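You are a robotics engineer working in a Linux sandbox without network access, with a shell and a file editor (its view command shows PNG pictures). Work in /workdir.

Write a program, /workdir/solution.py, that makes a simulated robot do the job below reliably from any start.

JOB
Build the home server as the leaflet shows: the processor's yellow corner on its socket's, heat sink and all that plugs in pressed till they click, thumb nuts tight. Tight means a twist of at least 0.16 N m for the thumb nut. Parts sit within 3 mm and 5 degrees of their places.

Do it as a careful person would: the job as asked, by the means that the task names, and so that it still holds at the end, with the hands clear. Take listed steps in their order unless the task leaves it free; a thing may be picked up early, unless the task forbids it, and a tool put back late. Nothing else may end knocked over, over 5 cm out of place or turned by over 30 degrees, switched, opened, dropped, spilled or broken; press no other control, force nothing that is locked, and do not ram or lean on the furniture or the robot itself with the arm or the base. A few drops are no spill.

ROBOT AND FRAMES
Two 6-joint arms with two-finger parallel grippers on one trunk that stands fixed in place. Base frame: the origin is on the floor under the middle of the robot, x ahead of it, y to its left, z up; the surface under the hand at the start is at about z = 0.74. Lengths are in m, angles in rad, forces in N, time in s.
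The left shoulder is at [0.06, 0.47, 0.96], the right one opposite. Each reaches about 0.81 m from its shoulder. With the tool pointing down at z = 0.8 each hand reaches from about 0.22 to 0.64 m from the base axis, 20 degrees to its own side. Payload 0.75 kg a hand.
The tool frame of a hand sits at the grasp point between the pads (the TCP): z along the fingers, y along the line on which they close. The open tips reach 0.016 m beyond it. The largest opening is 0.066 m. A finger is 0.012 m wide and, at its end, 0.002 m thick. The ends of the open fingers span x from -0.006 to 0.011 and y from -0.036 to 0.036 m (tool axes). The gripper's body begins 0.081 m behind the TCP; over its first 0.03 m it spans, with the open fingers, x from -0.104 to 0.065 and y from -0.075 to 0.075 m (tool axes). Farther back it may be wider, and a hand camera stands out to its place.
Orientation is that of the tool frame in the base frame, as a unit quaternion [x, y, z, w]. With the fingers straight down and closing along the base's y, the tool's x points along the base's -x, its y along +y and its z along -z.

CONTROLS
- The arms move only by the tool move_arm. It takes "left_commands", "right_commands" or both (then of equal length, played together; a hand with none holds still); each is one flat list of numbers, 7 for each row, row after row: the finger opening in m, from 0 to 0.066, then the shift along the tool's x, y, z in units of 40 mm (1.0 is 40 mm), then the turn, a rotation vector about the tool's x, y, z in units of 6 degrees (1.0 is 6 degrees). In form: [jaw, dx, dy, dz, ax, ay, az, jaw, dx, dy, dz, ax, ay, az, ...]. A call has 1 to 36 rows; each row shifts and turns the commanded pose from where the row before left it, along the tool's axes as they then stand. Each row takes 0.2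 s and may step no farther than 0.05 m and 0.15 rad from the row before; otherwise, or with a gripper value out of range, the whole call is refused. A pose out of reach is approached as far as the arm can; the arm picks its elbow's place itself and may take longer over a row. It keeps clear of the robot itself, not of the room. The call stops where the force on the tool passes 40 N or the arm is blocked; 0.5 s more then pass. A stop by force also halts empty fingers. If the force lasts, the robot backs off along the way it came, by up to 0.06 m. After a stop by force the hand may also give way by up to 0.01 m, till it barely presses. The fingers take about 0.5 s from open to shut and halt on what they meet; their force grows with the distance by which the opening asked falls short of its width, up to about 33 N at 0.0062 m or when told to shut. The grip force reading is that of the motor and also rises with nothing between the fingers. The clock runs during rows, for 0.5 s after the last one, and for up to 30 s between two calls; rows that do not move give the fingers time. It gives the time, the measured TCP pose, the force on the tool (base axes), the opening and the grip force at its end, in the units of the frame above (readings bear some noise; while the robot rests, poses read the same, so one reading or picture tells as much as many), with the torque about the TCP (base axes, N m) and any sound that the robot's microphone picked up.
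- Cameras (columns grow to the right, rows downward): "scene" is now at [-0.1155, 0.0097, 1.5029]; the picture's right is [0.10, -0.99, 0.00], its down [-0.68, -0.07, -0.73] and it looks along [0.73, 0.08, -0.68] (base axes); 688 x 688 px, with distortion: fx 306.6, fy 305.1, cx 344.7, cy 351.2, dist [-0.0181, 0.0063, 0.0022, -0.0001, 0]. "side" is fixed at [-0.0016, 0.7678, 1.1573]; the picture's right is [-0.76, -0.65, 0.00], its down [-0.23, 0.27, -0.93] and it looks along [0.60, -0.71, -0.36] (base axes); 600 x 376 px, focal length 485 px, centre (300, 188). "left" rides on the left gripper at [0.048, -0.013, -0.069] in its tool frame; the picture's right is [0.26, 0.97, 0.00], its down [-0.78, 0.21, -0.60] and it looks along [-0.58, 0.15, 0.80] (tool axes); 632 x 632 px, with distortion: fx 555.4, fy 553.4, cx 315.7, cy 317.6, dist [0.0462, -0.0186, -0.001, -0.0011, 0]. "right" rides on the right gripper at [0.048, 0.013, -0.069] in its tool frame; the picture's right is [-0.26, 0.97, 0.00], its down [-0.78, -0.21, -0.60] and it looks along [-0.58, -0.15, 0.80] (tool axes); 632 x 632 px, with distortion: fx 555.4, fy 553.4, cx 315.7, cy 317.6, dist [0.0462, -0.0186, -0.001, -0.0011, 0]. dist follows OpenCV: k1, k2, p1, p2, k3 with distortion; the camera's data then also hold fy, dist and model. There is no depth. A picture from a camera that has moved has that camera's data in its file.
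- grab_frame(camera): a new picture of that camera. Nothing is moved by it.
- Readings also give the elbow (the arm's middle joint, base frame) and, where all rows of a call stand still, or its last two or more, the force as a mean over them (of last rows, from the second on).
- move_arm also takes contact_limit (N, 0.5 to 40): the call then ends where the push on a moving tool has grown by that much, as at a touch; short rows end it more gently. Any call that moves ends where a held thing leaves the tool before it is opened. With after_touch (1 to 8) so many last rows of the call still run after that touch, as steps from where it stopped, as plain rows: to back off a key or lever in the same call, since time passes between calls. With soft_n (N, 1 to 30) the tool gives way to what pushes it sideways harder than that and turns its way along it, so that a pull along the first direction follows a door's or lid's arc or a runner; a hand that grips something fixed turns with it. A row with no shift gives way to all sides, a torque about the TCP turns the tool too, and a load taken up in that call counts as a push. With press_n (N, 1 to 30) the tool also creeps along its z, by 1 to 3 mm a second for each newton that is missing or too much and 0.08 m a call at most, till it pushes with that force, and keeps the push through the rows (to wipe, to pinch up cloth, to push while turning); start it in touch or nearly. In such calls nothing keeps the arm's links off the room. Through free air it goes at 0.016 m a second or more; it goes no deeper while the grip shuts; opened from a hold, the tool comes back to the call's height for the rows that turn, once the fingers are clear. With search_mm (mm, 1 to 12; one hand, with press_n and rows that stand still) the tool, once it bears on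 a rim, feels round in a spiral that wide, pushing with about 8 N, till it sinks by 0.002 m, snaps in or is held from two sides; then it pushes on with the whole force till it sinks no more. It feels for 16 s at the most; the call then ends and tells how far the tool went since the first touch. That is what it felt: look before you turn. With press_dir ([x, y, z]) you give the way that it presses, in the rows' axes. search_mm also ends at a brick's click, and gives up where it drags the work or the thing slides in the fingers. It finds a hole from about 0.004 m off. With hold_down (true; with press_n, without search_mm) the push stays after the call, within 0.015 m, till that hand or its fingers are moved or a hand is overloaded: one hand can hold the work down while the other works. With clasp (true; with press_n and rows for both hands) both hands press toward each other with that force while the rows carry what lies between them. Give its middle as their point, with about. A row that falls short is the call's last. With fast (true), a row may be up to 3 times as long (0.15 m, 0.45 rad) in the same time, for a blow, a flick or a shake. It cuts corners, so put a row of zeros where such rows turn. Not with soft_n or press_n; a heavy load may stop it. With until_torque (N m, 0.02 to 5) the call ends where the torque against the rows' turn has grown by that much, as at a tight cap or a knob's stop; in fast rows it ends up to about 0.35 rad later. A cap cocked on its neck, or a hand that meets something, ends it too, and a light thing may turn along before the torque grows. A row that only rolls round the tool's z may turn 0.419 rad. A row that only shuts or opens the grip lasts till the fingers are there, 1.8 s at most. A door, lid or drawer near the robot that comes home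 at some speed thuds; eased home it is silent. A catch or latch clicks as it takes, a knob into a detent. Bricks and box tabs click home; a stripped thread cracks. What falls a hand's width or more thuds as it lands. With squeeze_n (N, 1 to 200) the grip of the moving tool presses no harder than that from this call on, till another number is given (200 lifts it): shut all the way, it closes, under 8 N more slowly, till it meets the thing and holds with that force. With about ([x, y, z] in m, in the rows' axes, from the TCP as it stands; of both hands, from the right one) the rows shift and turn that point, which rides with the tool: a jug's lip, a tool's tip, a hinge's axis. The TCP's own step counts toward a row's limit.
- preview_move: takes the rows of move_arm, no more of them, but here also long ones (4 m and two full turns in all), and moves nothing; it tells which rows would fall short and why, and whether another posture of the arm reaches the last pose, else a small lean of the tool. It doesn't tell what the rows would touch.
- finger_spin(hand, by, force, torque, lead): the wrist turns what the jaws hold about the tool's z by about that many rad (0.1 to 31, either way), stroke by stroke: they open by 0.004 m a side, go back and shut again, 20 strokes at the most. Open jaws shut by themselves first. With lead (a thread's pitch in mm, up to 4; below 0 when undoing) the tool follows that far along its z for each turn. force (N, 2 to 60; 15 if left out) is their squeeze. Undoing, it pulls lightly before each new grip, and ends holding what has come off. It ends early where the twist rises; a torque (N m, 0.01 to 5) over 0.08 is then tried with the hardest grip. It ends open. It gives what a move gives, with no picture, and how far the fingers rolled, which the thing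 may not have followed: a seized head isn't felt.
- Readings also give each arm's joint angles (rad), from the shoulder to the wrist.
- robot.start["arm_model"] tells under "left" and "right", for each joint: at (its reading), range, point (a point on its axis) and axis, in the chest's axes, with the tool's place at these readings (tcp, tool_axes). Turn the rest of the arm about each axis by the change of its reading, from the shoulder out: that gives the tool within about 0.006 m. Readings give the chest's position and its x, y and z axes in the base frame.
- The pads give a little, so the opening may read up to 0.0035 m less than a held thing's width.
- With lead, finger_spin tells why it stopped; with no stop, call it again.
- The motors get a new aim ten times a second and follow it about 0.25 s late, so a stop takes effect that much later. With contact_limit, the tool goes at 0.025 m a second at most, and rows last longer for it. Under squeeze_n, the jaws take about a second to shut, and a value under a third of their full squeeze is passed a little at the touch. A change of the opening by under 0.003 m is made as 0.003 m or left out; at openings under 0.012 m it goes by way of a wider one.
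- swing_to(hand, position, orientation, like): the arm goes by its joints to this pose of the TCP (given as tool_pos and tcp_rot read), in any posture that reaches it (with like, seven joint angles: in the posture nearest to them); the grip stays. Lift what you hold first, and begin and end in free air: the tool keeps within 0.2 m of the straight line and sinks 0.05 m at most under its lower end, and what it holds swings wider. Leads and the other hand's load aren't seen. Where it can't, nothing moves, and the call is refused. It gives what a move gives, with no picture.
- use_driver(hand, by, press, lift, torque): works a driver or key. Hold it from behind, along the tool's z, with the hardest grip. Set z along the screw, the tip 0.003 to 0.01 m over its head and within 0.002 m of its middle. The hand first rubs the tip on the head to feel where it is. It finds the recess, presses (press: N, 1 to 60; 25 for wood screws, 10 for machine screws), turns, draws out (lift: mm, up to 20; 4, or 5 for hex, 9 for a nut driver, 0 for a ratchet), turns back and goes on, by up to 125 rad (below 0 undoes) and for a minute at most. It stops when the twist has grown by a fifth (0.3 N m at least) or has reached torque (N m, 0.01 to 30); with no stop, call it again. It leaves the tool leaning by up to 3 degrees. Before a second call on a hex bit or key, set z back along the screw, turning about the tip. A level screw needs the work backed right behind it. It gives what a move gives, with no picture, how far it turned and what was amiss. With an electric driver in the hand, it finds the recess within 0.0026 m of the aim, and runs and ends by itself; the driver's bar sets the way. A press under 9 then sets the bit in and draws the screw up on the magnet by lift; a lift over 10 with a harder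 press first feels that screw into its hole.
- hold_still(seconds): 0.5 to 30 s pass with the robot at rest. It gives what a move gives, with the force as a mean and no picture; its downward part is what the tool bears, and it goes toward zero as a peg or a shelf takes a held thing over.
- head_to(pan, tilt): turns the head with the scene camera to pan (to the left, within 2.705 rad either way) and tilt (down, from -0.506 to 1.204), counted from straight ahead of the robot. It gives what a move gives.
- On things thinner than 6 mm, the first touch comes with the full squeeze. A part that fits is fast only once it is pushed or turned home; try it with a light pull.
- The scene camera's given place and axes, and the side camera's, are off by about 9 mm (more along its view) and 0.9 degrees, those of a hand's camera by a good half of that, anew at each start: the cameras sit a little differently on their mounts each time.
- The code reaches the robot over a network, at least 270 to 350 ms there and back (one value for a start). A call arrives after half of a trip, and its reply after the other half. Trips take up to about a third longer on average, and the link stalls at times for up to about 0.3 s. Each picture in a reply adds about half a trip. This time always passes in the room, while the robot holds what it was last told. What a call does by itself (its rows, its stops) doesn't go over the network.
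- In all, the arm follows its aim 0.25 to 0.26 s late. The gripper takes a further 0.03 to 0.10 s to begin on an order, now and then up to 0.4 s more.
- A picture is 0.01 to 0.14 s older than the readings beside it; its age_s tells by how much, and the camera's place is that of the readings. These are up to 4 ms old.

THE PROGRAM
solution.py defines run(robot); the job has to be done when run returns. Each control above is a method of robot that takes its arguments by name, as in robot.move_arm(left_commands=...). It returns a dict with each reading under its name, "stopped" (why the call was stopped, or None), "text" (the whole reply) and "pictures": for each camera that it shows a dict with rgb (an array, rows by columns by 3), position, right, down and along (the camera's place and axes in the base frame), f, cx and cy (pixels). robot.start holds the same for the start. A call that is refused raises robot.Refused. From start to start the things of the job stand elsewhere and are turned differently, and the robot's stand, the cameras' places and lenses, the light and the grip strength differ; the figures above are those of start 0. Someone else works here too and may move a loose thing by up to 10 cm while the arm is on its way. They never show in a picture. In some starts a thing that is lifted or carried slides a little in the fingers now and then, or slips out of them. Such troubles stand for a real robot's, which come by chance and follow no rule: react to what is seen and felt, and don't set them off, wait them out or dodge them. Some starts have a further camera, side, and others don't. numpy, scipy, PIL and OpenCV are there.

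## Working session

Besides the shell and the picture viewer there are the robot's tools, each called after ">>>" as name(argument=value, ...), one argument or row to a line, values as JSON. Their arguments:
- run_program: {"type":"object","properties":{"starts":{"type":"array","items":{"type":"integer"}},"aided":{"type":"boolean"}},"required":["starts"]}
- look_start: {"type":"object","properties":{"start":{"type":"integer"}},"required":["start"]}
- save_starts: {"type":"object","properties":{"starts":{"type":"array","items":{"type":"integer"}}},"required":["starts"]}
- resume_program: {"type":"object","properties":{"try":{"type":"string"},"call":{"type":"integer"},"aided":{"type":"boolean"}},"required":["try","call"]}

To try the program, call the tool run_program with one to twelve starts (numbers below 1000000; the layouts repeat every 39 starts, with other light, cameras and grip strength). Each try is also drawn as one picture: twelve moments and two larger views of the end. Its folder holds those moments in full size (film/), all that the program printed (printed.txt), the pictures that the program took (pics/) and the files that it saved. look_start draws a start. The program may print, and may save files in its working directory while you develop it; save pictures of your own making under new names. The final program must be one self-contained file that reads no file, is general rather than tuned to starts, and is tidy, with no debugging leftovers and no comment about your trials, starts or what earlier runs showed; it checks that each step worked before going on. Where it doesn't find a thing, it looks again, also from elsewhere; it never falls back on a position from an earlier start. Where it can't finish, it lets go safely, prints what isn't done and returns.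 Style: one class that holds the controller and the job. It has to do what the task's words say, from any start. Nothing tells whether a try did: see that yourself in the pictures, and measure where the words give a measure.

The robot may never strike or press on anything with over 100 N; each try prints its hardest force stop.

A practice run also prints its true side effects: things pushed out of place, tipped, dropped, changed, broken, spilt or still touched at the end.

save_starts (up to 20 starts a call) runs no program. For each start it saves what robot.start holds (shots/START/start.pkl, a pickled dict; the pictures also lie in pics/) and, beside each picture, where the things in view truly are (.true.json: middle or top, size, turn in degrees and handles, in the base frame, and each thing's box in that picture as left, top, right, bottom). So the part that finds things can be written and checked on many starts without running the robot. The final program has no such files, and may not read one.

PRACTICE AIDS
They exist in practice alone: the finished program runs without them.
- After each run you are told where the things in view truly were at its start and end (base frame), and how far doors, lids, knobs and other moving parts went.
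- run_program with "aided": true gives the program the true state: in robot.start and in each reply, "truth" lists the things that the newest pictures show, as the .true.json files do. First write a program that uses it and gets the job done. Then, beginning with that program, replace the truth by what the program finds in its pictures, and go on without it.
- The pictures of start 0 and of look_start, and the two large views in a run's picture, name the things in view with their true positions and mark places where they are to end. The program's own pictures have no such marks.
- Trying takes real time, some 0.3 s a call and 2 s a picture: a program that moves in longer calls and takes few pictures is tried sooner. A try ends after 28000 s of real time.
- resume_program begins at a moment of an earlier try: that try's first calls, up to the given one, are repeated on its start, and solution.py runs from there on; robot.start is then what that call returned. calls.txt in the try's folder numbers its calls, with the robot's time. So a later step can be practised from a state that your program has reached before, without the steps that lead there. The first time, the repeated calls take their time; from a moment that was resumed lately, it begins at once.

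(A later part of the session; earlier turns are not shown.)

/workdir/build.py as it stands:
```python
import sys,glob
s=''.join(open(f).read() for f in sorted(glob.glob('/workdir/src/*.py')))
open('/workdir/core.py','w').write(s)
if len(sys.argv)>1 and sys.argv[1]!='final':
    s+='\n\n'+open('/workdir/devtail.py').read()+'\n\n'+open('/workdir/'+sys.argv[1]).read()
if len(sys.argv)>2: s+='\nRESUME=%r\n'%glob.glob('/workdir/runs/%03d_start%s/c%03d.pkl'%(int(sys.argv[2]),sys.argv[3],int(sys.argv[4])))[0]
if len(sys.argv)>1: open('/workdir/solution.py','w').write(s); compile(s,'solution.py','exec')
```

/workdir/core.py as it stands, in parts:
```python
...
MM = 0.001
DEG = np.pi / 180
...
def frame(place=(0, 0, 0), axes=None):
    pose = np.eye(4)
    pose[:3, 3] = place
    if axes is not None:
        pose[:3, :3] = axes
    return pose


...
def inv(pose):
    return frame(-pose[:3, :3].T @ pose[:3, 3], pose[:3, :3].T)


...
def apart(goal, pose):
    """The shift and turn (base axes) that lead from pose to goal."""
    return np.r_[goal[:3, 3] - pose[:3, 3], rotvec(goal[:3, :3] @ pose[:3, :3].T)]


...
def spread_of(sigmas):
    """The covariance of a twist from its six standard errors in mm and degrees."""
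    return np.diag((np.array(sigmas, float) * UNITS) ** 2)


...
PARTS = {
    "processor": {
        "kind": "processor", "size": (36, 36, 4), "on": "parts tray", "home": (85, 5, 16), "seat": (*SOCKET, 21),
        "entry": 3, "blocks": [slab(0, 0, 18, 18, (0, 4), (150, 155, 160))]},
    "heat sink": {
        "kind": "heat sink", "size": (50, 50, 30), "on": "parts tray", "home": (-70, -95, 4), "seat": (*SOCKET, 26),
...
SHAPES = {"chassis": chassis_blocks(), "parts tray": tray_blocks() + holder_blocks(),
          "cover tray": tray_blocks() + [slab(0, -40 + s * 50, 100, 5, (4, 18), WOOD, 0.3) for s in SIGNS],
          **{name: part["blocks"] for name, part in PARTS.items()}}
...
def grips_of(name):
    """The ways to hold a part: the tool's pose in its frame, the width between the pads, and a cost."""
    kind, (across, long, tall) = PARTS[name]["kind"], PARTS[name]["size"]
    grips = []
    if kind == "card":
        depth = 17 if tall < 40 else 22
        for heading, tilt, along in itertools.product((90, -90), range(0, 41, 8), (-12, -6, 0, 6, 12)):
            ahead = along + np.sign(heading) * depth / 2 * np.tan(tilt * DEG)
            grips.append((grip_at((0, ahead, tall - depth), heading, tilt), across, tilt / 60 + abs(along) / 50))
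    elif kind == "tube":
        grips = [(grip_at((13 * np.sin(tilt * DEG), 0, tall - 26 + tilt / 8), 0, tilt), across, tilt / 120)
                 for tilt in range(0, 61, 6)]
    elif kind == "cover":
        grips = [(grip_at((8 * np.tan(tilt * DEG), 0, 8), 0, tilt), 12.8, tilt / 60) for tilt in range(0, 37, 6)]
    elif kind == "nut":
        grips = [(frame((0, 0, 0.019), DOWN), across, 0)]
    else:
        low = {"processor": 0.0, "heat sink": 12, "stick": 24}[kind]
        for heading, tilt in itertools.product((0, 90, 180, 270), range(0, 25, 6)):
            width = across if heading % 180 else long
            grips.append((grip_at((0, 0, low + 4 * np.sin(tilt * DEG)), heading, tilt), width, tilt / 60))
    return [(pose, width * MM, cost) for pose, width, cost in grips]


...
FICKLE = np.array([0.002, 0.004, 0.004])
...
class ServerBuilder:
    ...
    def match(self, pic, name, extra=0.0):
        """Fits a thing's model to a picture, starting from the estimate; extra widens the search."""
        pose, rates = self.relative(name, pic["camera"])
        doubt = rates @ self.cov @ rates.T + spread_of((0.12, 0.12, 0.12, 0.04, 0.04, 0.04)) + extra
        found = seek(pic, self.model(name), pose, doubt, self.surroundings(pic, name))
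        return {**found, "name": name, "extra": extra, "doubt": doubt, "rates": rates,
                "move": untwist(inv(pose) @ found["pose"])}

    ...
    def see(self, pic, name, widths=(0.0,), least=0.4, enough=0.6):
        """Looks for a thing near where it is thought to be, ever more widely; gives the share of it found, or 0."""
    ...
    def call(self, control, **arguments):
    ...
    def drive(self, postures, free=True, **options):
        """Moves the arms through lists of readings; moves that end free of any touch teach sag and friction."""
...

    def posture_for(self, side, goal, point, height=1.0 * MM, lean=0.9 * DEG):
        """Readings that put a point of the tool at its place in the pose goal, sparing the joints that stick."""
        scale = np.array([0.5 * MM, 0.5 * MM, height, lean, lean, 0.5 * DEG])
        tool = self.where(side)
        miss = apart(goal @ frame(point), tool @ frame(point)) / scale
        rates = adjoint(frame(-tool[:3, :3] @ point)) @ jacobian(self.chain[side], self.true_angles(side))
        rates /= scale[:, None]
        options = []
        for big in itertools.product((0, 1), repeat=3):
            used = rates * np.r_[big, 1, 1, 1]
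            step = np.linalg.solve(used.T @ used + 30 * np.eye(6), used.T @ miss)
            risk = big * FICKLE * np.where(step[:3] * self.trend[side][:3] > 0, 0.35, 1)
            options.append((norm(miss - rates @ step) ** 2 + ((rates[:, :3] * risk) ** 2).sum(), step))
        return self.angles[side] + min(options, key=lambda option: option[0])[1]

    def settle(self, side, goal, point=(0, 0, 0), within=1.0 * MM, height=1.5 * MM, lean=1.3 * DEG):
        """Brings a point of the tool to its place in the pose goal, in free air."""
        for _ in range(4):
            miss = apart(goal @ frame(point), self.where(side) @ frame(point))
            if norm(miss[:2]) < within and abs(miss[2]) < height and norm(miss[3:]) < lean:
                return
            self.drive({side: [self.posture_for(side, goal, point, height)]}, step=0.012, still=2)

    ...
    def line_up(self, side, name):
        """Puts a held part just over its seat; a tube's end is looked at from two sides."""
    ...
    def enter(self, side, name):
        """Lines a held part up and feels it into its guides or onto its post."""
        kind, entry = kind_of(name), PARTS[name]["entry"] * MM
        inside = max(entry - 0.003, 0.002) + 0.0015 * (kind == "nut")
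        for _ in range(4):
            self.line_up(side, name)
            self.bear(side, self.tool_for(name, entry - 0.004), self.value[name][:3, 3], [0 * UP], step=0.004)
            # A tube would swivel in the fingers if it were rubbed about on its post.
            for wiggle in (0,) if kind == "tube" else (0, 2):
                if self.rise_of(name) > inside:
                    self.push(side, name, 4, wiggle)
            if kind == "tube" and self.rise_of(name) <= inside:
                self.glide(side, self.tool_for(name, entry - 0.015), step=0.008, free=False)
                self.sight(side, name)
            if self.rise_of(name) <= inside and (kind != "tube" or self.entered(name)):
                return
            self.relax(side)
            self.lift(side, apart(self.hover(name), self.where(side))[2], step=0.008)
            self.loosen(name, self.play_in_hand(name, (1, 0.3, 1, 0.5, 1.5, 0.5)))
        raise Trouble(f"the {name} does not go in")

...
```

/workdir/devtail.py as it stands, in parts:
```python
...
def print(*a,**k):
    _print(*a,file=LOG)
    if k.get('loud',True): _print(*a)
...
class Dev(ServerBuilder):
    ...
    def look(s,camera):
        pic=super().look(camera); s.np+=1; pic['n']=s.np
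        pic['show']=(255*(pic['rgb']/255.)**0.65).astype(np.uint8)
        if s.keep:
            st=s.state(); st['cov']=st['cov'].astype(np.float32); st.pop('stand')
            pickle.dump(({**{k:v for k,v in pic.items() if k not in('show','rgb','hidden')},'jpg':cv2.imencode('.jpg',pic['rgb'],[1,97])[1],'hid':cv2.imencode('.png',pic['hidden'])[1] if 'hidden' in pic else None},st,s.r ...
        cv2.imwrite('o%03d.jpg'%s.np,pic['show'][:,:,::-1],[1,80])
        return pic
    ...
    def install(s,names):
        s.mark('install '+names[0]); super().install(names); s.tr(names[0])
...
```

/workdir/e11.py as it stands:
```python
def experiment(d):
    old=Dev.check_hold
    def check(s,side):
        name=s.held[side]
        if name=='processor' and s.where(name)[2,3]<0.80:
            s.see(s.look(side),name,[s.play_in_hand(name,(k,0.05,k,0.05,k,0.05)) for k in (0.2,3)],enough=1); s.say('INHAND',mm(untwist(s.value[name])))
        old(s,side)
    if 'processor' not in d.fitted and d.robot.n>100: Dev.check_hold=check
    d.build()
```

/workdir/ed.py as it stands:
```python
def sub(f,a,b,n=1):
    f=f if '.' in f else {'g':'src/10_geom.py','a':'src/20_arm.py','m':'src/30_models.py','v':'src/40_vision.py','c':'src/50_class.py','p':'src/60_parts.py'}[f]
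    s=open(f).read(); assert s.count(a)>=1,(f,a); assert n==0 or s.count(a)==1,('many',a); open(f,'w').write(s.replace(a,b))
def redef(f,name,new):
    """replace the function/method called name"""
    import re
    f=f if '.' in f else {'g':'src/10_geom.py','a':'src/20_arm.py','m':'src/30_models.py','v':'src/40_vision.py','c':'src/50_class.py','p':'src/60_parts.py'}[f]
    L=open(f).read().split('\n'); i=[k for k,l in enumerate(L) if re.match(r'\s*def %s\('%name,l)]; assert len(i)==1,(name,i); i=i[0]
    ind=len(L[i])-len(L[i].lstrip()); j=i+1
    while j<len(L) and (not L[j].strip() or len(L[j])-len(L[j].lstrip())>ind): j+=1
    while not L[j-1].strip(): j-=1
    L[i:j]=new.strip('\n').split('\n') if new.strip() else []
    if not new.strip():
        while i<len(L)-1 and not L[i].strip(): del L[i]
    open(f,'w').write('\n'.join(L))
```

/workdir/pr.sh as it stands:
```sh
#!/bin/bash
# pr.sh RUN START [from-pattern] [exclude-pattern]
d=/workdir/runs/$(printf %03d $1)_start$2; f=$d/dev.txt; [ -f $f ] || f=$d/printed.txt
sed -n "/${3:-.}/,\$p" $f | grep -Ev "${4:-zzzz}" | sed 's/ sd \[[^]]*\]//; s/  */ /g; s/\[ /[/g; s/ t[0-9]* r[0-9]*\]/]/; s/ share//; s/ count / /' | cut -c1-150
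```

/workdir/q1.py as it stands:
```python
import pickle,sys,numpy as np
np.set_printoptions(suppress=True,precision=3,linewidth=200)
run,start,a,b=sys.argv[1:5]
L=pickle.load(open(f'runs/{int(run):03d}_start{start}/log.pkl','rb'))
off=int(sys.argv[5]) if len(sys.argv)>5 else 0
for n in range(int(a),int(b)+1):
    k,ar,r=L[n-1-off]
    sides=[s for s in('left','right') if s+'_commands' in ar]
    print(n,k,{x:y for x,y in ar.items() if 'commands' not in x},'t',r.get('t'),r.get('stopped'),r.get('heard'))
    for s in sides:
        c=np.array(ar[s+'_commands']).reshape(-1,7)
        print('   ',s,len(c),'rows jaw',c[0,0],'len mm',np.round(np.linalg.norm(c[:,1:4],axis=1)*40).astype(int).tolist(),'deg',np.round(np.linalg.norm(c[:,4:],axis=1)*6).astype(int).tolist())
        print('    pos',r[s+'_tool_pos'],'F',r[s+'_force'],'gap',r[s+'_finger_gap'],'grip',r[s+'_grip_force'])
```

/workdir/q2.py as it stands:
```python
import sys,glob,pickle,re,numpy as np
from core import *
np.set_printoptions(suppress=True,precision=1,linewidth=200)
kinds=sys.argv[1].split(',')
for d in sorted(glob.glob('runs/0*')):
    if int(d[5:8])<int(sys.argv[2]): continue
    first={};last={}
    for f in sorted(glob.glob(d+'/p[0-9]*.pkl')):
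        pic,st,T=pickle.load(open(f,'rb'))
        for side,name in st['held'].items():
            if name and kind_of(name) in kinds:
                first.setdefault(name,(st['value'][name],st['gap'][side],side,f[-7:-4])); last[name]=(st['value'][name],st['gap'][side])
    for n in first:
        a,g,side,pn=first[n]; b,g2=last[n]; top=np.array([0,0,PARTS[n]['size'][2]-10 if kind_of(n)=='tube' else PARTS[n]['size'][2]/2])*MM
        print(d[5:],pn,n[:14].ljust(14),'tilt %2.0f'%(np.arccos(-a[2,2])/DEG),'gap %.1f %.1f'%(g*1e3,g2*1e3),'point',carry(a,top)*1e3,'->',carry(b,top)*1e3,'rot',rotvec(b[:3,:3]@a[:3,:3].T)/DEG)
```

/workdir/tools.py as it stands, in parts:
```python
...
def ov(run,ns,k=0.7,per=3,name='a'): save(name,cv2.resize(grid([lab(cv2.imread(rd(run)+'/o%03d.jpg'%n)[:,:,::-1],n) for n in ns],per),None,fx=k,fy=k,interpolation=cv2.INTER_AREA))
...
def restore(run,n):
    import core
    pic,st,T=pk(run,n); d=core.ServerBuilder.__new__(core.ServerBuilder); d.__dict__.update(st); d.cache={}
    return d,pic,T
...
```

```bash
cd /workdir && python3 -c "
from tools import *
ov((34,101),[17,20,18,26],0.9,2)"; python3 q2.py processor 34; python3 q1.py 34 101 73 80
```

```text
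034_start101 018 processor      tilt  0 gap 34.8 34.8 point [ 2.7  0.  11.6] -> [ 2.2 -0.2 11.1] rot [-0.7 -0.5  0. ]
73 move_arm {} t 187.7 None None
    left 4 rows jaw 0.048 len mm [10, 10, 0, 0] deg [1, 1, 0, 0]
    pos [0.4913, 0.2789, 0.8038] F [-9.8, 5.3, 2.6] gap 0.0478 grip 0.0
74 move_arm {} t 189.4 None None
    left 4 rows jaw 0.048 len mm [11, 10, 10, 0] deg [0, 0, 1, 0]
    pos [0.4931, 0.2777, 0.7763] F [-0.4, 0.6, 3.4] gap 0.0478 grip 0.1
75 move_arm {} t 190.8 None None
    left 3 rows jaw 0.048 len mm [6, 0, 0] deg [1, 0, 0]
    pos [0.4907, 0.2782, 0.7699] F [-3.0, 1.8, 3.1] gap 0.0478 grip 0.1
76 move_arm {} t 192.3 None None
    left 3 rows jaw 0.048 len mm [1, 0, 0] deg [0, 0, 0]
    pos [0.49, 0.2784, 0.7691] F [-5.0, 1.8, 2.9] gap 0.0478 grip 0.1
77 move_arm {} t 193.7 None None
    left 3 rows jaw 0.048 len mm [1, 0, 0] deg [0, 0, 0]
    pos [0.4906, 0.278, 0.769] F [-0.1, 0.1, 1.8] gap 0.0478 grip 0.0
78 move_arm {} t 195.1 None None
    left 3 rows jaw 0.048 len mm [0, 0, 0] deg [0, 0, 0]
    pos [0.4904, 0.278, 0.7688] F [-1.1, 0.5, 2.0] gap 0.0478 grip 0.1
79 move_arm {} t 196.9 None None
    left 1 rows jaw 0.0 len mm [0] deg [0]
    pos [0.4907, 0.2782, 0.7686] F [-0.1, 0.7, 2.3] gap 0.0348 grip 32.9
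80 move_arm {} t 199.2 None None
    left 7 rows jaw 0.0 len mm [7, 7, 7, 7, 8, 8, 0] deg [0, 0, 0, 0, 0, 0, 0]
    pos [0.4902, 0.2784, 0.797] F [0.4, 0.3, -5.8] gap 0.0348 grip 32.5
```

View /workdir/v/a.png

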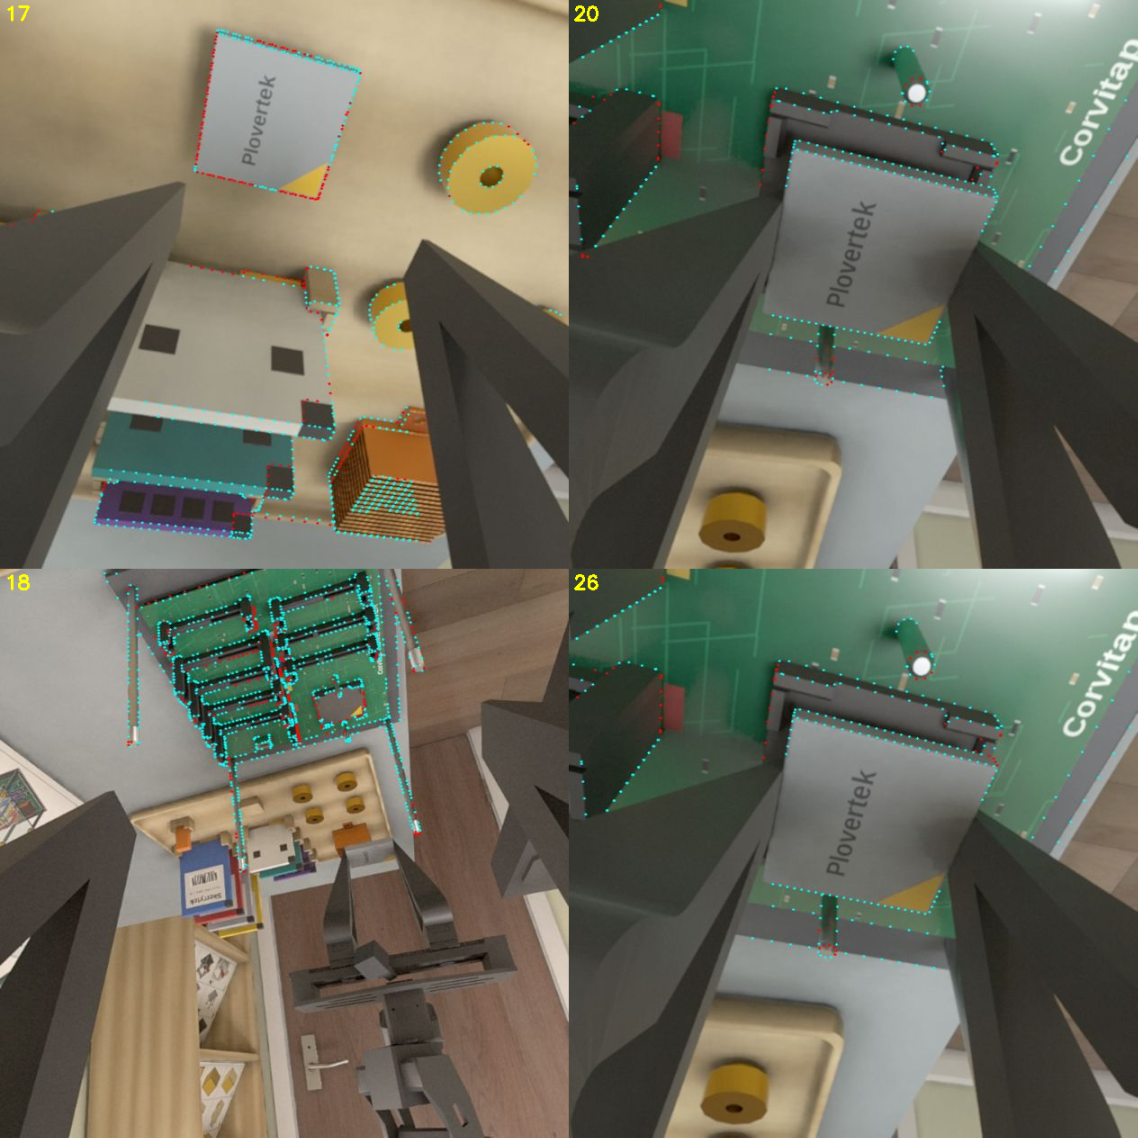

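```bash
cd /workdir && cat runs/0{28,32,34}*/dev.txt | grep " settle" | sed 's/.* settle //; s/[][]/ /g' | awk '{n[$1]++; if($1==4){xy=sqrt($9*$9+$10*$10); z=($11<0?-$11:$11); if(xy>1.5)a++; if(z>2)b++; if(xy>2.5)c++}} END{for(k in n)print k,n[k]; print "xy>1.5",a,"z>2",b,"xy>2.5",c}'; cat src/40_vision.py
```

```text
0 44
1 102
2 80
3 20
4 47
5 14
xy>1.5 10 z>2 23 xy>2.5 3
# ---------------------------------------------------------------- seeing

def camera_pose(pic):
    u, _, vt = np.linalg.svd(np.c_[pic["right"], pic["down"], pic["along"]])
    return frame(pic["position"], u @ vt)


def pixels(pic, points):
    """Where points, given in the camera's frame, show in its picture."""
    depth = np.maximum(points[..., 2], 1e-3)
    x, y = np.clip(points[..., 0] / depth, -2, 2), np.clip(points[..., 1] / depth, -2, 2)
    k1, k2, p1, p2, k3 = pic.get("dist", np.zeros(5))
    r2 = np.minimum(x * x + y * y, 2.5)
    gain = 1 + r2 * (k1 + r2 * (k2 + r2 * k3))
    u = x * gain + 2 * p1 * x * y + p2 * (r2 + 2 * x * x)
    v = y * gain + p1 * (r2 + 2 * y * y) + 2 * p2 * x * y
    return np.stack([pic["f"] * u + pic["cx"], pic.get("fy", pic["f"]) * v + pic["cy"]], -1)


def sight_lines(pic, uv):
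    lens = np.array([[pic["f"], 0, pic["cx"]], [0, pic.get("fy", pic["f"]), pic["cy"]], [0, 0, 1]])
    flat = cv2.undistortPoints(np.asarray(uv, float).reshape(-1, 1, 2), lens,
                               np.asarray(pic.get("dist", np.zeros(5)), float)).reshape(-1, 2)
    return np.c_[flat, np.ones(len(flat))]


def finger_mask(pic, eye, gap):
    """Is 1 where the fingers show in a hand's picture; eye is the camera's pose in the tool's frame."""
    mask = np.zeros(pic["rgb"].shape[:2], np.uint8)
    for sign, sections in itertools.product(SIGNS, (FINGER[:2], FINGER[1:])):
        corners = [(x, sign * (gap / MM / 2 + t), z) for z, *sizes in sections for x in sizes[:2] for t in sizes[2:]]
        corners = carry(inv(eye), np.array(corners) * MM)
        share = np.linspace(0, 1, 9)[:, None, None, None]
        points = (corners[:, None] * share + corners * (1 - share)).reshape(-1, 3)
        points = points[points[:, 2] > 0.003]
        cv2.fillConvexPoly(mask, cv2.convexHull(pixels(pic, points).astype(np.int32)), 1)
    return mask


def solid(blocks, spacing=2.5):
    """A rigid model of boxes and upright rods, with points along the edges that are to be matched."""
    low, high = bounds(blocks)
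    model = {"low": low, "high": high, "round": np.array([b["round"] for b in blocks]),
             "colour": np.array([b["colour"] for b in blocks], float),
             "trust": np.array([b["trust"] for b in blocks], float), "shade": np.array([b["shade"] for b in blocks]),
             "spacing": spacing}
    size = (model["high"] - model["low"]) / MM
    which, share, along = [], [], []
    for k in np.flatnonzero(model["trust"] > 0):
        if model["round"][k]:
            count = max(10, int(np.pi * size[k, 0] / spacing))
            a = np.arange(count) * 2 * np.pi / count
            for level in (0, 1):
                which.append(np.full(count, k))
                share.append(np.c_[0.5 + 0.5 * np.cos(a), 0.5 + 0.5 * np.sin(a), np.full(count, level)])
                along.append(np.c_[-np.sin(a), np.cos(a), np.zeros(count)])
            continue
        for axis in range(3):
            count = int(size[k, axis] / spacing / (1 + size[k, axis] / 150) + 0.4)
            for corner in ((0, 0), (0, 1), (1, 0), (1, 1)) if count else ():
                row = np.insert(np.tile(np.array(corner, float), (count, 1)), axis,
                                (np.arange(count) + 0.5) / count, 1)
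                which.append(np.full(count, k))
                share.append(row)
                along.append(np.tile(np.eye(3)[axis], (count, 1)))
    model["edges"] = [np.concatenate(part) for part in (which, share, along)] if which else None
    return model


def trace(scene, lines):
    """Depth and colour of what the sight lines meet first; scene lists (model, its pose in the camera)."""
    depth = np.full(len(lines), np.inf)
    colour = np.tile(np.array(TABLE, float), (len(lines), 1))
    for model, pose in scene:
        eye = inv(pose)[:3, 3].astype(np.float32)
        way = (lines @ pose[:3, :3]).astype(np.float32)
        way[np.abs(way) < 1e-7] = 1e-7
        ends = (np.stack([model["low"].min(0), model["high"].max(0)])[:, None] - eye) / way
        some = np.flatnonzero(ends.min(0).max(1) < ends.max(0).min(1))
        if not len(some):
            continue
        way = way[some]
        low, high = (model["low"] - eye).astype(np.float32), (model["high"] - eye).astype(np.float32)
        enter, leave = [], []
        for axis in range(3):
            a, b = low[:, axis] / way[:, axis, None], high[:, axis] / way[:, axis, None]
            enter.append(np.minimum(a, b))
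            leave.append(np.maximum(a, b))
        side_in, side_out = np.maximum(enter[0], enter[1]), np.minimum(leave[0], leave[1])
        rods = model["round"]
        if rods.any():
            middle, radius = (low[rods, :2] + high[rods, :2]) / 2, (high[rods, 0] - low[rods, 0]) / 2
            square = (way[:, :2] ** 2).sum(1)[:, None]
            miss = way[:, :1] * middle[:, 1] - way[:, 1:2] * middle[:, 0]
            room = radius ** 2 * square - miss ** 2
            half, nearest = np.sqrt(np.maximum(room, 0)) / square, way[:, :2] @ middle.T / square
            side_in[:, rods], side_out[:, rods] = np.where(room > 0, nearest - half, np.inf), nearest + half
        first = np.maximum(side_in, enter[2])
        first[(first >= np.minimum(side_out, leave[2])) | (first < 0.005)] = np.inf
        k = first.argmin(1)
        rows = np.arange(len(k))
        front = first[rows, k] < depth[some]
        from_above = (enter[2][rows, k] >= side_in[rows, k]) & (way[:, 2] < 0)
        depth[some[front]] = first[rows, k][front]
        colour[some[front]] = (model["colour"][k] * np.where(from_above, 1.0, model["shade"][k])[:, None])[front]
    return depth, colour


def outline(pic, model, pose, others=(), most=900):
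    """The model's edge points that should show, each with its normal and the colour step across it."""
    which, share, along = model["edges"]
    eye = inv(pose)[:3, 3]
    for k in np.flatnonzero(model["round"] & (model["trust"] > 0)):
        size = model["high"][k] - model["low"][k]
        count = int(size[2] / MM / model["spacing"] / 1.5)
        away = eye[:2] - (model["low"][k, :2] + size[:2] / 2)
        if count and norm(away) > size[0]:
            for side in (-1, 1):
                a = np.arctan2(away[1], away[0]) + side * np.arccos(size[0] / 2 / norm(away))
                rim = np.tile([0.5 + 0.5 * np.cos(a), 0.5 + 0.5 * np.sin(a)], (count, 1))
                which = np.r_[which, np.full(count, k)]
                share = np.r_[share, np.c_[rim, (np.arange(count) + 0.5) / count]]
                along = np.r_[along, np.tile([0.0, 0.0, 1.0], (count, 1))]
    points = model["low"][which] + share * (model["high"] - model["low"])[which]
    seen = carry(pose, points)
    uv = pixels(pic, seen)
    height, width = pic["rgb"].shape[:2]
    keep = (seen[:, 2] > 0.02) & (uv > 4).all(1) & (uv[:, 0] < width - 5) & (uv[:, 1] < height - 5)
    if "hidden" in pic:
        at = np.clip(uv.astype(int), 0, [width - 1, height - 1])
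        keep &= pic["hidden"][at[:, 1], at[:, 0]] == 0
    keep = np.flatnonzero(keep)
    if len(keep) > 3 * most:
        keep = keep[np.random.default_rng(0).permutation(len(keep))[:3 * most]]
    which, share, points, seen, uv = which[keep], share[keep], points[keep], seen[keep], uv[keep]
    step = pixels(pic, seen + 1e-4 * along[keep] @ pose[:3, :3].T) - uv
    normal = np.c_[step[:, 1], -step[:, 0]] / np.maximum(np.linalg.norm(step, axis=1), 1e-9)[:, None]
    line, aside = seen / seen[:, 2:], np.c_[normal / pic["f"], np.zeros(len(uv))]
    scene = [(model, pose), *others]
    depth, colour = trace(scene, np.r_[line - 1.3 * aside, line + 1.3 * aside])
    depth, colour = depth.reshape(2, -1), colour.reshape(2, -1, 3)
    gap = (depth - seen[:, 2]) / seen[:, 2]
    change = colour[1] - colour[0]
    shiny = np.isnan(change[:, 0])
    strength = np.where(shiny, 60, np.linalg.norm(np.nan_to_num(change), axis=1))
    free = trace(scene, line)[0] > seen[:, 2] * 0.994
    good = np.flatnonzero(free & (gap.min(0) > -0.03) & (np.abs(gap).min(0) < 0.05) & (strength > 15))
    weight = model["trust"][which] * np.minimum(strength / 60, 1) * np.where(share[:, 2] == 1, 1, 0.5)
    return {"points": points[good], "normal": normal[good], "uv": uv[good], "shiny": shiny[good],
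            "change": np.nan_to_num(change[good]) / strength[good, None], "weight": weight[good],
            "line": 27 * which[good] + ((share[good] > 0.01).astype(int) + (share[good] > 0.99)) @ [9, 3, 1]}


def smooth(pic, blur):
    """The picture, blurred and brought to a common brightness."""
    key = ("smooth", blur)
    if key not in pic:
        image = cv2.GaussianBlur(pic["rgb"].astype(np.float32), (0, 0), blur)
        pic[key] = image * (170 / max(float(np.percentile(image[::8, ::8], 92)), 40))
    return pic[key]


def edge_response(steps, edges):
    """How well colour steps (edges by places by 3) agree with those that the model expects."""
    size = np.linalg.norm(steps, axis=-1)
    agree = (steps * edges["change"][:, None]).sum(-1)
    agree = agree - 0.4 * np.sqrt(np.maximum(size ** 2 - agree ** 2, 0))
    return np.maximum(np.where(edges["shiny"][:, None], 0.8 * size, agree), 0)


def candidates(pic, edges, reach, blur):
    """Offsets along each normal at which the picture has a fitting edge, and their worth (0 to 1)."""
    ticks = np.arange(-reach - 2, reach + 3, dtype=np.float32)
    at = (edges["uv"][:, None] + ticks[None, :, None] * edges["normal"][:, None]).astype(np.float32)
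    tangent = (edges["normal"][:, None, ::-1] * [1, -1]).astype(np.float32)
    image = smooth(pic, blur)
    values = sum(cv2.remap(image, at + k * tangent, None, cv2.INTER_LINEAR, borderMode=cv2.BORDER_REPLICATE)
                 for k in (-1.5, 0, 1.5)) / 3
    response = edge_response((values[:, 2:] - values[:, :-2]) / 2, edges)
    before, here, after = response[:, :-2], response[:, 1:-1], response[:, 2:]
    peak = (here > before) & (here >= after)
    offset = ticks[2:-2] + np.where(peak, (after - before) / np.maximum(4 * here - 2 * before - 2 * after, 1e-6), 0)
    return offset, peak * here ** 2 / (here ** 2 + (4.0 / max(blur, 1)) ** 2)


def pixel_rates(pic, pose, edges):
    """How far each edge point moves along its normal for a small twist of the model in its own frame."""
    seen = carry(pose, edges["points"])
    n = edges["normal"] * pic["f"] / seen[:, 2:]
    push = np.c_[n, -(n * seen[:, :2]).sum(1) / seen[:, 2]] @ pose[:3, :3]
    return np.c_[push, np.cross(edges["points"], push)]


def fit(pic, model, pose, doubt, others=(), reaches=(8, 4, 2)):
    """Draws a model onto the picture's edges from a guess whose errors have the covariance doubt.

    The points of one edge share that edge's error, so a long edge counts little more than a short one.
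    Gives the pose in the camera, the information that the picture holds on it, and the share of edges found."""
    guess, belief = pose, np.linalg.inv(doubt)
    found = {"pose": pose, "info": np.zeros((6, 6)), "share": 0.0, "count": 0}
    for reach in reaches:
        edges = outline(pic, model, pose, others)
        if len(edges["uv"]) < 8:
            return found
        offset, worth = candidates(pic, edges, reach + 1, 0.8 if reach < 6 else 1.3)
        rates = pixel_rates(pic, pose, edges)
        drift, move = untwist(inv(guess) @ pose), np.zeros(6)
        shared = 0.25 ** 2 + (0.15 * MM * pic["f"] / carry(pose, edges["points"])[:, 2]) ** 2
        for spread in np.geomspace(max(reach / 2, 0.7), max(reach / 6, 0.6), 6):
            near = worth * np.exp(-0.5 * ((offset - (rates @ move)[:, None]) / spread) ** 2)
            total = near.sum(1)
            aim = (near * offset).sum(1) / np.maximum(total, 1e-9)
            weight = edges["weight"] * total / (total + 0.25) / (1.5 * spread) ** 2
            weight /= 1 + shared * np.bincount(edges["line"], weight)[edges["line"]]
            info = rates.T @ (weight[:, None] * rates)
            move = np.linalg.solve(info + belief, rates.T @ (weight * aim) - belief @ drift)
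        pose = pose @ twist(move)
        hit = (worth * (np.abs(offset - (rates @ move)[:, None]) < 1.2)).max(1)
        found = {"pose": pose, "info": info, "count": float(hit @ edges["weight"]), "edges": edges, "hit": hit,
                 "share": float(hit @ edges["weight"] / edges["weight"].sum())}
    return found


def gradients(pic, blur):
    key = ("gradients", blur)
    if key not in pic:
        image = smooth(pic, blur)
        pic[key] = np.stack([cv2.Sobel(image, -1, *order, ksize=3) / 8 for order in ((1, 0), (0, 1))], 2)
    return pic[key]


def sample(edges, count):
    few = np.random.default_rng(1).permutation(len(edges["uv"]))[:count]
    return {key: value[few] for key, value in edges.items()}


def agreement(pic, edges, uv, blur):
    """The share of edges found with the edge points put at uv (edges by guesses by 2), for each guess."""
    height, width = pic["rgb"].shape[:2]
    at = np.clip(np.rint(uv).astype(np.int32), 0, [width - 1, height - 1])
    both = gradients(pic, blur)[at[..., 1], at[..., 0]]
    normal = edges["normal"].astype(np.float32)[:, None, :, None]
    across = both[:, :, 0] * normal[:, :, 0] + both[:, :, 1] * normal[:, :, 1]
    lengthwise = both[:, :, 0] * normal[:, :, 1] - both[:, :, 1] * normal[:, :, 0]
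    response = np.maximum(edge_response(across, edges) - 0.7 * np.linalg.norm(lengthwise, axis=-1), 0)
    return edges["weight"] @ (response / (response + 8.0 / blur)) / edges["weight"].sum()


def seek(pic, model, pose, doubt, others=(), tries=2500, keep=3):
    """Like fit, for a guess that may be many pixels off: tries poses drawn from the doubt and fits the best."""
    edges = outline(pic, model, pose, others)
    if len(edges["uv"]) < 8:
        return fit(pic, model, pose, doubt, others)
    random, edges = np.random.default_rng(1), sample(edges, 140)
    root = np.linalg.cholesky(doubt)
    base = pixels(pic, carry(pose, edges["points"]))
    rates = np.stack([pixels(pic, carry(pose @ twist(0.05 * column), edges["points"])) - base
                      for column in root.T], 1) / 0.05
    spread = np.sqrt((rates ** 2).sum(1).mean())
    if spread < 2.5:
        return fit(pic, model, pose, doubt, others)
    draws, shrink = random.standard_normal((tries, 6)) * 1.15, 1.0
    draws[0] = 0
    for blur in [b for b in (6.0, 3.5) if b < spread / 2.5] + [2.0]:
        score = agreement(pic, edges, base[:, None] + np.einsum("gk,ekc->egc", draws, rates), blur)
        best = draws[np.argsort(0.002 * (draws ** 2).sum(1) - score)[:25]]
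        shrink = min(shrink * 0.6, 1.5 * blur / spread)
        draws = np.repeat(best, tries // 50, 0) + shrink * random.standard_normal((25 * (tries // 50), 6))
        draws[:25] = best
    starts = []
    for draw in best:
        if len(starts) < keep and all(np.abs(np.einsum("k,ekc->ec", draw - s, rates)).mean() > 2.5 for s in starts):
            starts.append(draw)
    fits = [fit(pic, model, pose @ twist(root @ draw), doubt, others, (8, 3)) for draw in starts]
    winner = max(fits, key=lambda found: found["share"])
    return fit(pic, model, winner["pose"], doubt, others, (3, 2))


def scan(pic, model, camera, around, radius, swing, keep=4):
    """The likeliest poses of a thing that stands within radius of the pose around, turned by up to swing."""
    size = norm(model["high"].max(0)[:2] - model["low"].min(0)[:2]) / 2
    scale = pic["f"] / norm(carry(camera, around[:3, 3]))
    blur = round(max(size * scale / 20, radius * scale / 40, 2.5), 1)
    step = 1.4 * blur / scale
    poses = [around @ frame(axes=rot("z", yaw))
             for yaw in np.linspace(-swing, swing, 2 * int(swing * size / step / 1.3 + 1) + 1)]
    for level, count, most in ((1, int(radius / step), 8 * keep), (2, 3, keep)):
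        shifts = np.array([(x, y, 0) for x, y in itertools.product(range(-count, count + 1), repeat=2)
                           if np.hypot(x, y) <= count]) @ around[:3, :3].T * step / level
        options = []
        for pose in poses:
            edges = sample(outline(pic, model, camera @ pose, most=150 * level), 130 * level)
            if len(edges["uv"]) >= 8:
                seen = carry(camera @ pose, edges["points"])[:, None] + shifts @ camera[:3, :3].T
                score = agreement(pic, edges, pixels(pic, seen.astype(np.float32)), blur / level)
                options += [(score[k], shifted(pose, shifts[k])) for k in np.argsort(-score)[:5]]
        best = []
        for _, pose in sorted(options, key=lambda option: -option[0]):
            if len(best) < most and all(norm(apart(pose, rival) * [1, 1, 1, 0, 0, size]) > 2 * step for rival in best):
                best.append(pose)
        poses = [pose @ frame(axes=rot("z", k * 0.6 * step / size)) for pose in best for k in (-1, 0, 1)]
    return best, step
```

```bash
cd /workdir && cat > q3.py <<'E'
import sys,glob,pickle,re,numpy as np,core
from tools import *
from core import *
cases=[]
for d in sorted(glob.glob('runs/0*')):
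    if int(d[5:8])<20: continue
    t=open(d+'/dev.txt').read() if glob.glob(d+'/dev.txt') else ''
    ns=sorted({int(n) for n in re.findall(r'pic (\d+) \w+ processor share 0.[4-9]',t)})
    cases+=[((int(d[5:8]),d.split('start')[1]),n) for n in (ns[:2]+ns[-1:] if ns else [])]
for run,n in cases:
    out=[]
    for col in ((150,155,160),(170,175,180),(185,190,195),(200,205,210)):
        SHAPES['processor'][0]['colour']=col
        d,pic,T=restore(run,n)
        sup=d.parent['processor']
        d.see(pic,sup if sup=='parts tray' else 'chassis',[spread_of((1.5,1.5,0,0,0,0.4))],0.3)
        f=d.match(pic,'processor',spread_of((1,1,0.5,0,0,1))); out.append('%.2f/%d'%(f['share'],f['count']))
    print(run,n,sup,out)
E
python3 build.py && python3 q3.py
```

```text
(28, '21') 20 chassis ['0.96/99', '0.94/99', '0.93/100', '0.93/100']
(28, '21') 20 chassis ['0.96/99', '0.94/99', '0.93/100', '0.93/100']
(28, '35') 22 chassis ['0.96/94', '0.94/94', '0.94/94', '0.94/94']
(28, '35') 22 chassis ['0.96/94', '0.94/94', '0.94/94', '0.94/94']
(32, '27') 31 chassis ['0.96/95', '0.94/95', '0.94/95', '0.94/95']
(32, '27') 31 chassis ['0.96/95', '0.94/95', '0.94/95', '0.94/95']
```

```bash
cd /workdir && sed -i "s/r'pic (\\\\d+) \\\\w+ processor share 0.\[4-9\]'/r'pic (\\\\d+) \\\\w+ +processor share 0.[4-9]'/" q3.py && python3 q3.py
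```

```text
(28, '21') 16 parts tray ['0.48/53', '0.68/76', '0.71/79', '0.72/80']
(28, '21') 18 left ['0.93/70', '0.93/73', '0.93/75', '0.92/74']
(28, '21') 20 chassis ['0.96/99', '0.94/99', '0.93/100', '0.93/100']
(28, '35') 18 parts tray ['0.60/75', '0.62/76', '0.62/76', '0.64/79']
(28, '35') 20 left ['0.88/65', '0.86/68', '0.86/68', '0.85/68']
(28, '35') 22 chassis ['0.96/94', '0.94/94', '0.94/94', '0.94/94']
(32, '27') 27 parts tray ['0.57/63', '0.79/88', '0.82/91', '0.82/92']
(32, '27') 29 left ['0.92/66', '0.94/72', '0.94/73', '0.94/73']
(32, '27') 31 chassis ['0.96/95', '0.94/95', '0.94/95', '0.94/95']
(32, '6') 24 parts tray ['0.56/62', '0.60/67', '0.58/65', '0.57/64']
(32, '6') 24 parts tray ['0.56/62', '0.60/67', '0.58/65', '0.57/64']
(34, '101') 17 parts tray ['0.38/42', '0.68/76', '0.73/81', '0.74/82']
(34, '101') 19 left ['0.83/59', '0.82/62', '0.82/62', '0.80/61']
(34, '101') 71 left ['0.48/37', '0.48/36', '0.48/37', '0.47/36']
```

```bash
cd /workdir && python3 - <<'E'
from ed import *
sub('m','(0, 4), (150, 155, 160))','(0, 4), (182, 187, 192))')
sub('c','def posture_for(self, side, goal, point, height=1.0 * MM, lean=0.9 * DEG):','def posture_for(self, side, goal, point, height=1.0 * MM, lean=0.9 * DEG, caution=1.0):')
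sub('c','risk = big * FICKLE * np.where','risk = caution * FICKLE * big * np.where')
sub('c','''        for _ in range(4):
            miss = apart(goal @ frame(point)''','''        for caution in (1, 1, 0.4, 0.4, 0.4):
            miss = apart(goal @ frame(point)''')
sub('c','''self.drive({side: [self.posture_for(side, goal, point, height)]}, step=0.012, still=2)''','''self.drive({side: [self.posture_for(side, goal, point, height, caution=caution)]}, step=0.012, still=2)''')
sub('p','''        inside = max(entry - 0.003, 0.002) + 0.0015 * (kind == "nut")
        for _ in range(4):
            self.line_up(side, name)
''','''        for _ in range(4):
            self.line_up(side, name)
            # Fingertips that reach below a flat part touch down first.
            inside = max(entry - 0.003, 0.002 + max(0, 0.016 - self.value[name][2, 3])) + 0.0015 * (kind == "nut")
''')
E
python3 build.py e11.py 32 6 123 && python3 - <<'E'
import core,numpy as np
for n in core.PARTS:
    print(n, sorted({round(core.inv(g)[2,3]*1e3,1) for g,_,_ in core.grips_of(n)})[:1], end='; ')
E
```

```text
processor [np.float64(16.0)]; heat sink [np.float64(28.0)]; first memory module [np.float64(17.5)]; second memory module [np.float64(17.5)]; controller card [np.float64(35.3)]; network card [np.float64(31.5)]; boot stick [np.float64(39.4)]; grey drive [np.float64(65.9)]; blue drive [np.float64(65.9)]; yellow drive [np.float64(65.9)]; red drive [np.float64(65.9)]; far left spacer tube [np.float64(56.0)]; near left spacer tube [np.float64(56.0)]; far right spacer tube [np.float64(56.0)]; near right spacer tube [np.float64(56.0)]; clear cover [np.float64(19.1)]; far right thumb nut [np.float64(19.0)]; near right thumb nut [np.float64(19.0)]; near left thumb nut [np.float64(19.0)]; far left thumb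 nut [np.float64(19.0)]; 
```

>>> resume_program(
  try="032_start6",
  call=123,
)

```text
start 6: the program ran to its end; ended at 615 s after 100 calls; force stops 0; side effects: server processor on the floor; picture: runs/035_start6/film.png
truly, at the start (base frame, m): server chassis middle [0.455, -0.075, 0.81], turned -165.0 degrees; processor middle [0.502, 0.129, 0.758], turned -85.0 degrees; spacer tube middle [0.603, -0.255, 0.803], turned -90.0 degrees; spacer tube middle [0.603, -0.315, 0.803], turned -90.0 degrees; spacer tube middle [0.603, -0.375, 0.803], turned -90.0 degrees; spacer tube middle [0.603, -0.435, 0.803], turned -90.0 degrees; clear cover middle [0.455, -0.345, 0.771], turned -90.0 degrees; heat sink middle [0.39, 0.276, 0.759], turned -85.0 degrees; memory module middle [0.488, 0.309, 0.762], turned -85.0 degrees; memory module middle [0.491, 0.269, 0.762], turned -85.0 degrees; boot stick middle [0.597, 0.137, 0.765], turned -85.0 degrees; network card middle [0.494, 0.229, 0.775], turned -85.0 degrees; controller card middle [0.497, 0.189, 0.777], turned -85.0 degrees; red drive middle [0.589, 0.237, 0.797], turned -85.0 degrees; yellow drive middle [0.582, 0.316, 0.797], turned -85.0 degrees; blue drive middle [0.592, 0.197, 0.797], turned -85.0 degrees
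truly, at the end (base frame, m): server chassis middle [0.394, 0.03, 0.81], turned -91.0 degrees; processor middle [0.305, -0.48, 0.002], turned -126.0 degrees; spacer tube middle [0.603, -0.255, 0.803], turned -90.0 degrees; spacer tube middle [0.603, -0.315, 0.803], turned -90.0 degrees; spacer tube middle [0.603, -0.375, 0.803], turned -90.0 degrees; spacer tube middle [0.603, -0.435, 0.803], turned -90.0 degrees; clear cover middle [0.455, -0.345, 0.771], turned -90.0 degrees; heat sink middle [0.392, 0.361, 0.759], turned -84.0 degrees; memory module middle [0.489, 0.396, 0.762], turned -84.0 degrees; memory module middle [0.493, 0.357, 0.762], turned -84.0 degrees; boot stick middle [0.601, 0.226, 0.765], turned -84.0 degrees; network card middle [0.497, 0.317, 0.775], turned -84.0 degrees; controller card middle [0.501, 0.277, 0.777], turned -84.0 degrees; red drive middle [0.591, 0.326, 0.797], turned -84.0 degrees; yellow drive middle [0.583, 0.406, 0.797], turned -84.0 degrees; blue drive middle [0.595, 0.286, 0.797], turned -84.0 degrees
   !call 165 move_arm stopped in row 22 (left hand): the held thing left the tool; the commanded pose is now the measured one
   !heard 165 thud, thud, thud
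Trouble: the left hand was stopped on its way
[165 t378 r51] REGROUP processor
Trouble: the processor is not to be found
[180 t430 r98] REGROUP processor
Trouble: the processor is not to be found
[193 t487 r148] REGROUP processor
Trouble: the processor is not to be found
[206 t542 r197] REGROUP processor
Trouble: the processor is not to be found
Stopped: the processor could not be fitted. Not done: processor, heat sink, first memory module, second memory module, controller card, network card, boot stick, grey drive, blue drive, yellow drive, red drive, far left spacer tube, near left spacer tube, far right spacer tube, near right spacer tube, clear cover, far right thumb nut, near right thumb nut, near left thumb nut, far left thumb nut.
[223 t615 r250] end {'move_arm': 95, 'grab_frame': 20} cpu 136
```

```bash
cd /workdir; ./pr.sh 35 6 "GRIP left processor" | sed -n '1,/REGROUP/p' | cut -c1-130; python3 q1.py 35 6 162 166 123; python3 -c "
from tools import *
ov((35,6),[24,25,26,27],0.8,2)"; ls runs/035_start6/film; grep -n "edge" runs/032_start6/dev.txt
```

```text
[152] GRIP left processor merit -1.18 [3.0 0.0 16.0] tilt 0
[154] pic 24 left parts tray 0.55 62 move [-0.3 1.4 -1.1 -0.3 0.1 -0.8]
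[154] pic 24 left processor 0.62 69 move [0.2 0.0 -0.1 -0.0 0.1 0.3]
[155] settle 1 [0.8 -5.1 -22.5 -0.2 -0.5 -1.1] -> [-1.1 -0.2 -0.7 -0.1 -0.7 0.1]
[161] settle 5 [-0.1 0.8 -6.2 0.0 -0.2 0.2] -> [-1.7 1.2 -0.7 -0.1 0.1 0.1]
[164] pic 25 left processor 0.31 25 move [0.4 0.5 0.5 -0.2 -0.3 -0.6]
[164] pic 25 left processor 0.34 27 move [0.2 0.4 1.3 0.4 -0.4 -0.9]
[164] INHAND [4.3 0.0 16.6 0.0 179.9 0.0]
 !call 165 move_arm stopped in row 22 (left hand): the held thing left the tool; the commanded pose is now the measured one
 !heard 165 thud, thud, thud
Trouble: the left hand was stopped on its way
[165] REGROUP processor
162 move_arm {} t 369.0 None None
    left 1 rows jaw 0.0 len mm [0] deg [0]
    pos [0.5084, 0.211, 0.773] F [0.6, 0.7, 1.6] gap 0.0348 grip 32.6
163 move_arm {} t 371.2 None None
    left 7 rows jaw 0.0 len mm [6, 6, 6, 6, 8, 8, 0] deg [0, 0, 0, 0, 0, 0, 0]
    pos [0.5073, 0.2112, 0.8006] F [6.0, -2.1, -5.8] gap 0.0348 grip 33.1
164 grab_frame {'camera': 'left'} t None None None
165 move_arm {} t 378.3 stopped in row 22 (left hand): the held thing left the tool; the commanded pose is now the measured one thud, thud, thud
    left 22 rows jaw 0.0 len mm [1, 15, 15, 15, 15, 15, 15, 15, 15, 0, 23, 23, 23, 22, 22, 22, 22, 22, 22, 11, 0, 0] deg [1, 0, 0, 0, 0, 0, 0, 0, 0, 0, 1, 1, 1, 1, 1, 1, 1, 1, 1, 0, 0, 0]
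    pos [0.3481, 0.0725, 0.925] F [-2.8, 4.4, -1.1] gap 0.0 grip 25.5
166 move_arm {} t 379.5 None None
    left 2 rows jaw 0.0 len mm [0, 0] deg [0, 0]
    pos [0.3481, 0.0724, 0.925] F [-2.5, 3.4, -0.5] gap 0.0 grip 25.1
00_0s.png
01_43s.png
02_77s.png
03_119s.png
04_153s.png
05_191s.png
06_241s.png
07_285s.png
08_346s.png
09_440s.png
10_504s.png
11_615s.png
39:[35 t112 r94] edge 0.292
```

View /workdir/v/a.png

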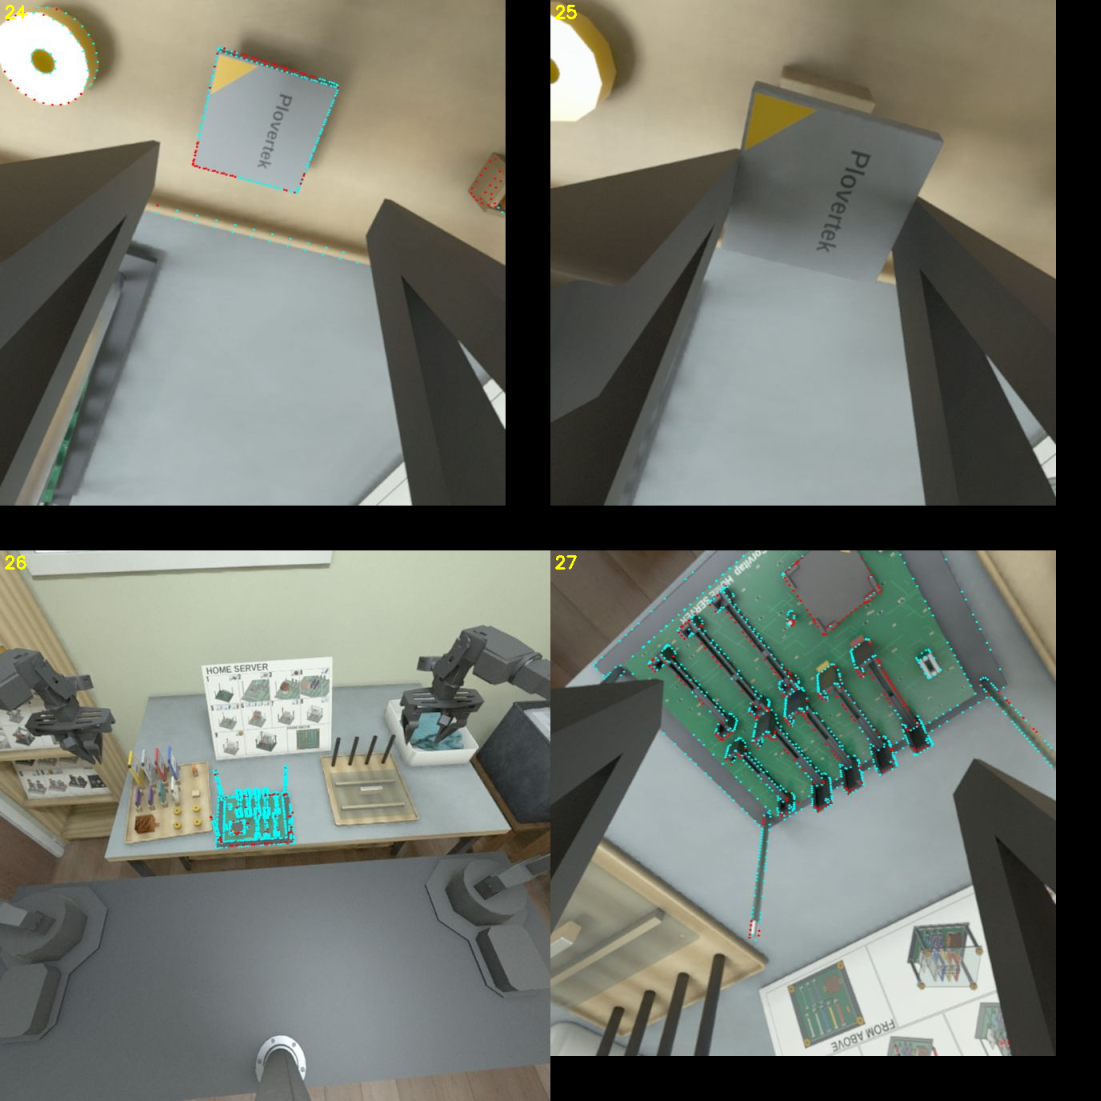

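```bash
cd /workdir && python3 - <<'E'
from ed import *
sub('m','low = {"processor": 0.0,','low = {"processor": -4,')
E
cat > e12.py <<'E'
def experiment(d):
    try:
        for name in ('processor','heat sink','first memory module'):
            d.install([n for n in PARTS if n not in d.fitted])
    except Trouble as t:
        print('T',t); d.call('hold_still',seconds=2)
        for c in ('left','right','scene'): d.look(c)
E
python3 build.py e12.py 32 6 123
```

```text
(no output)
```

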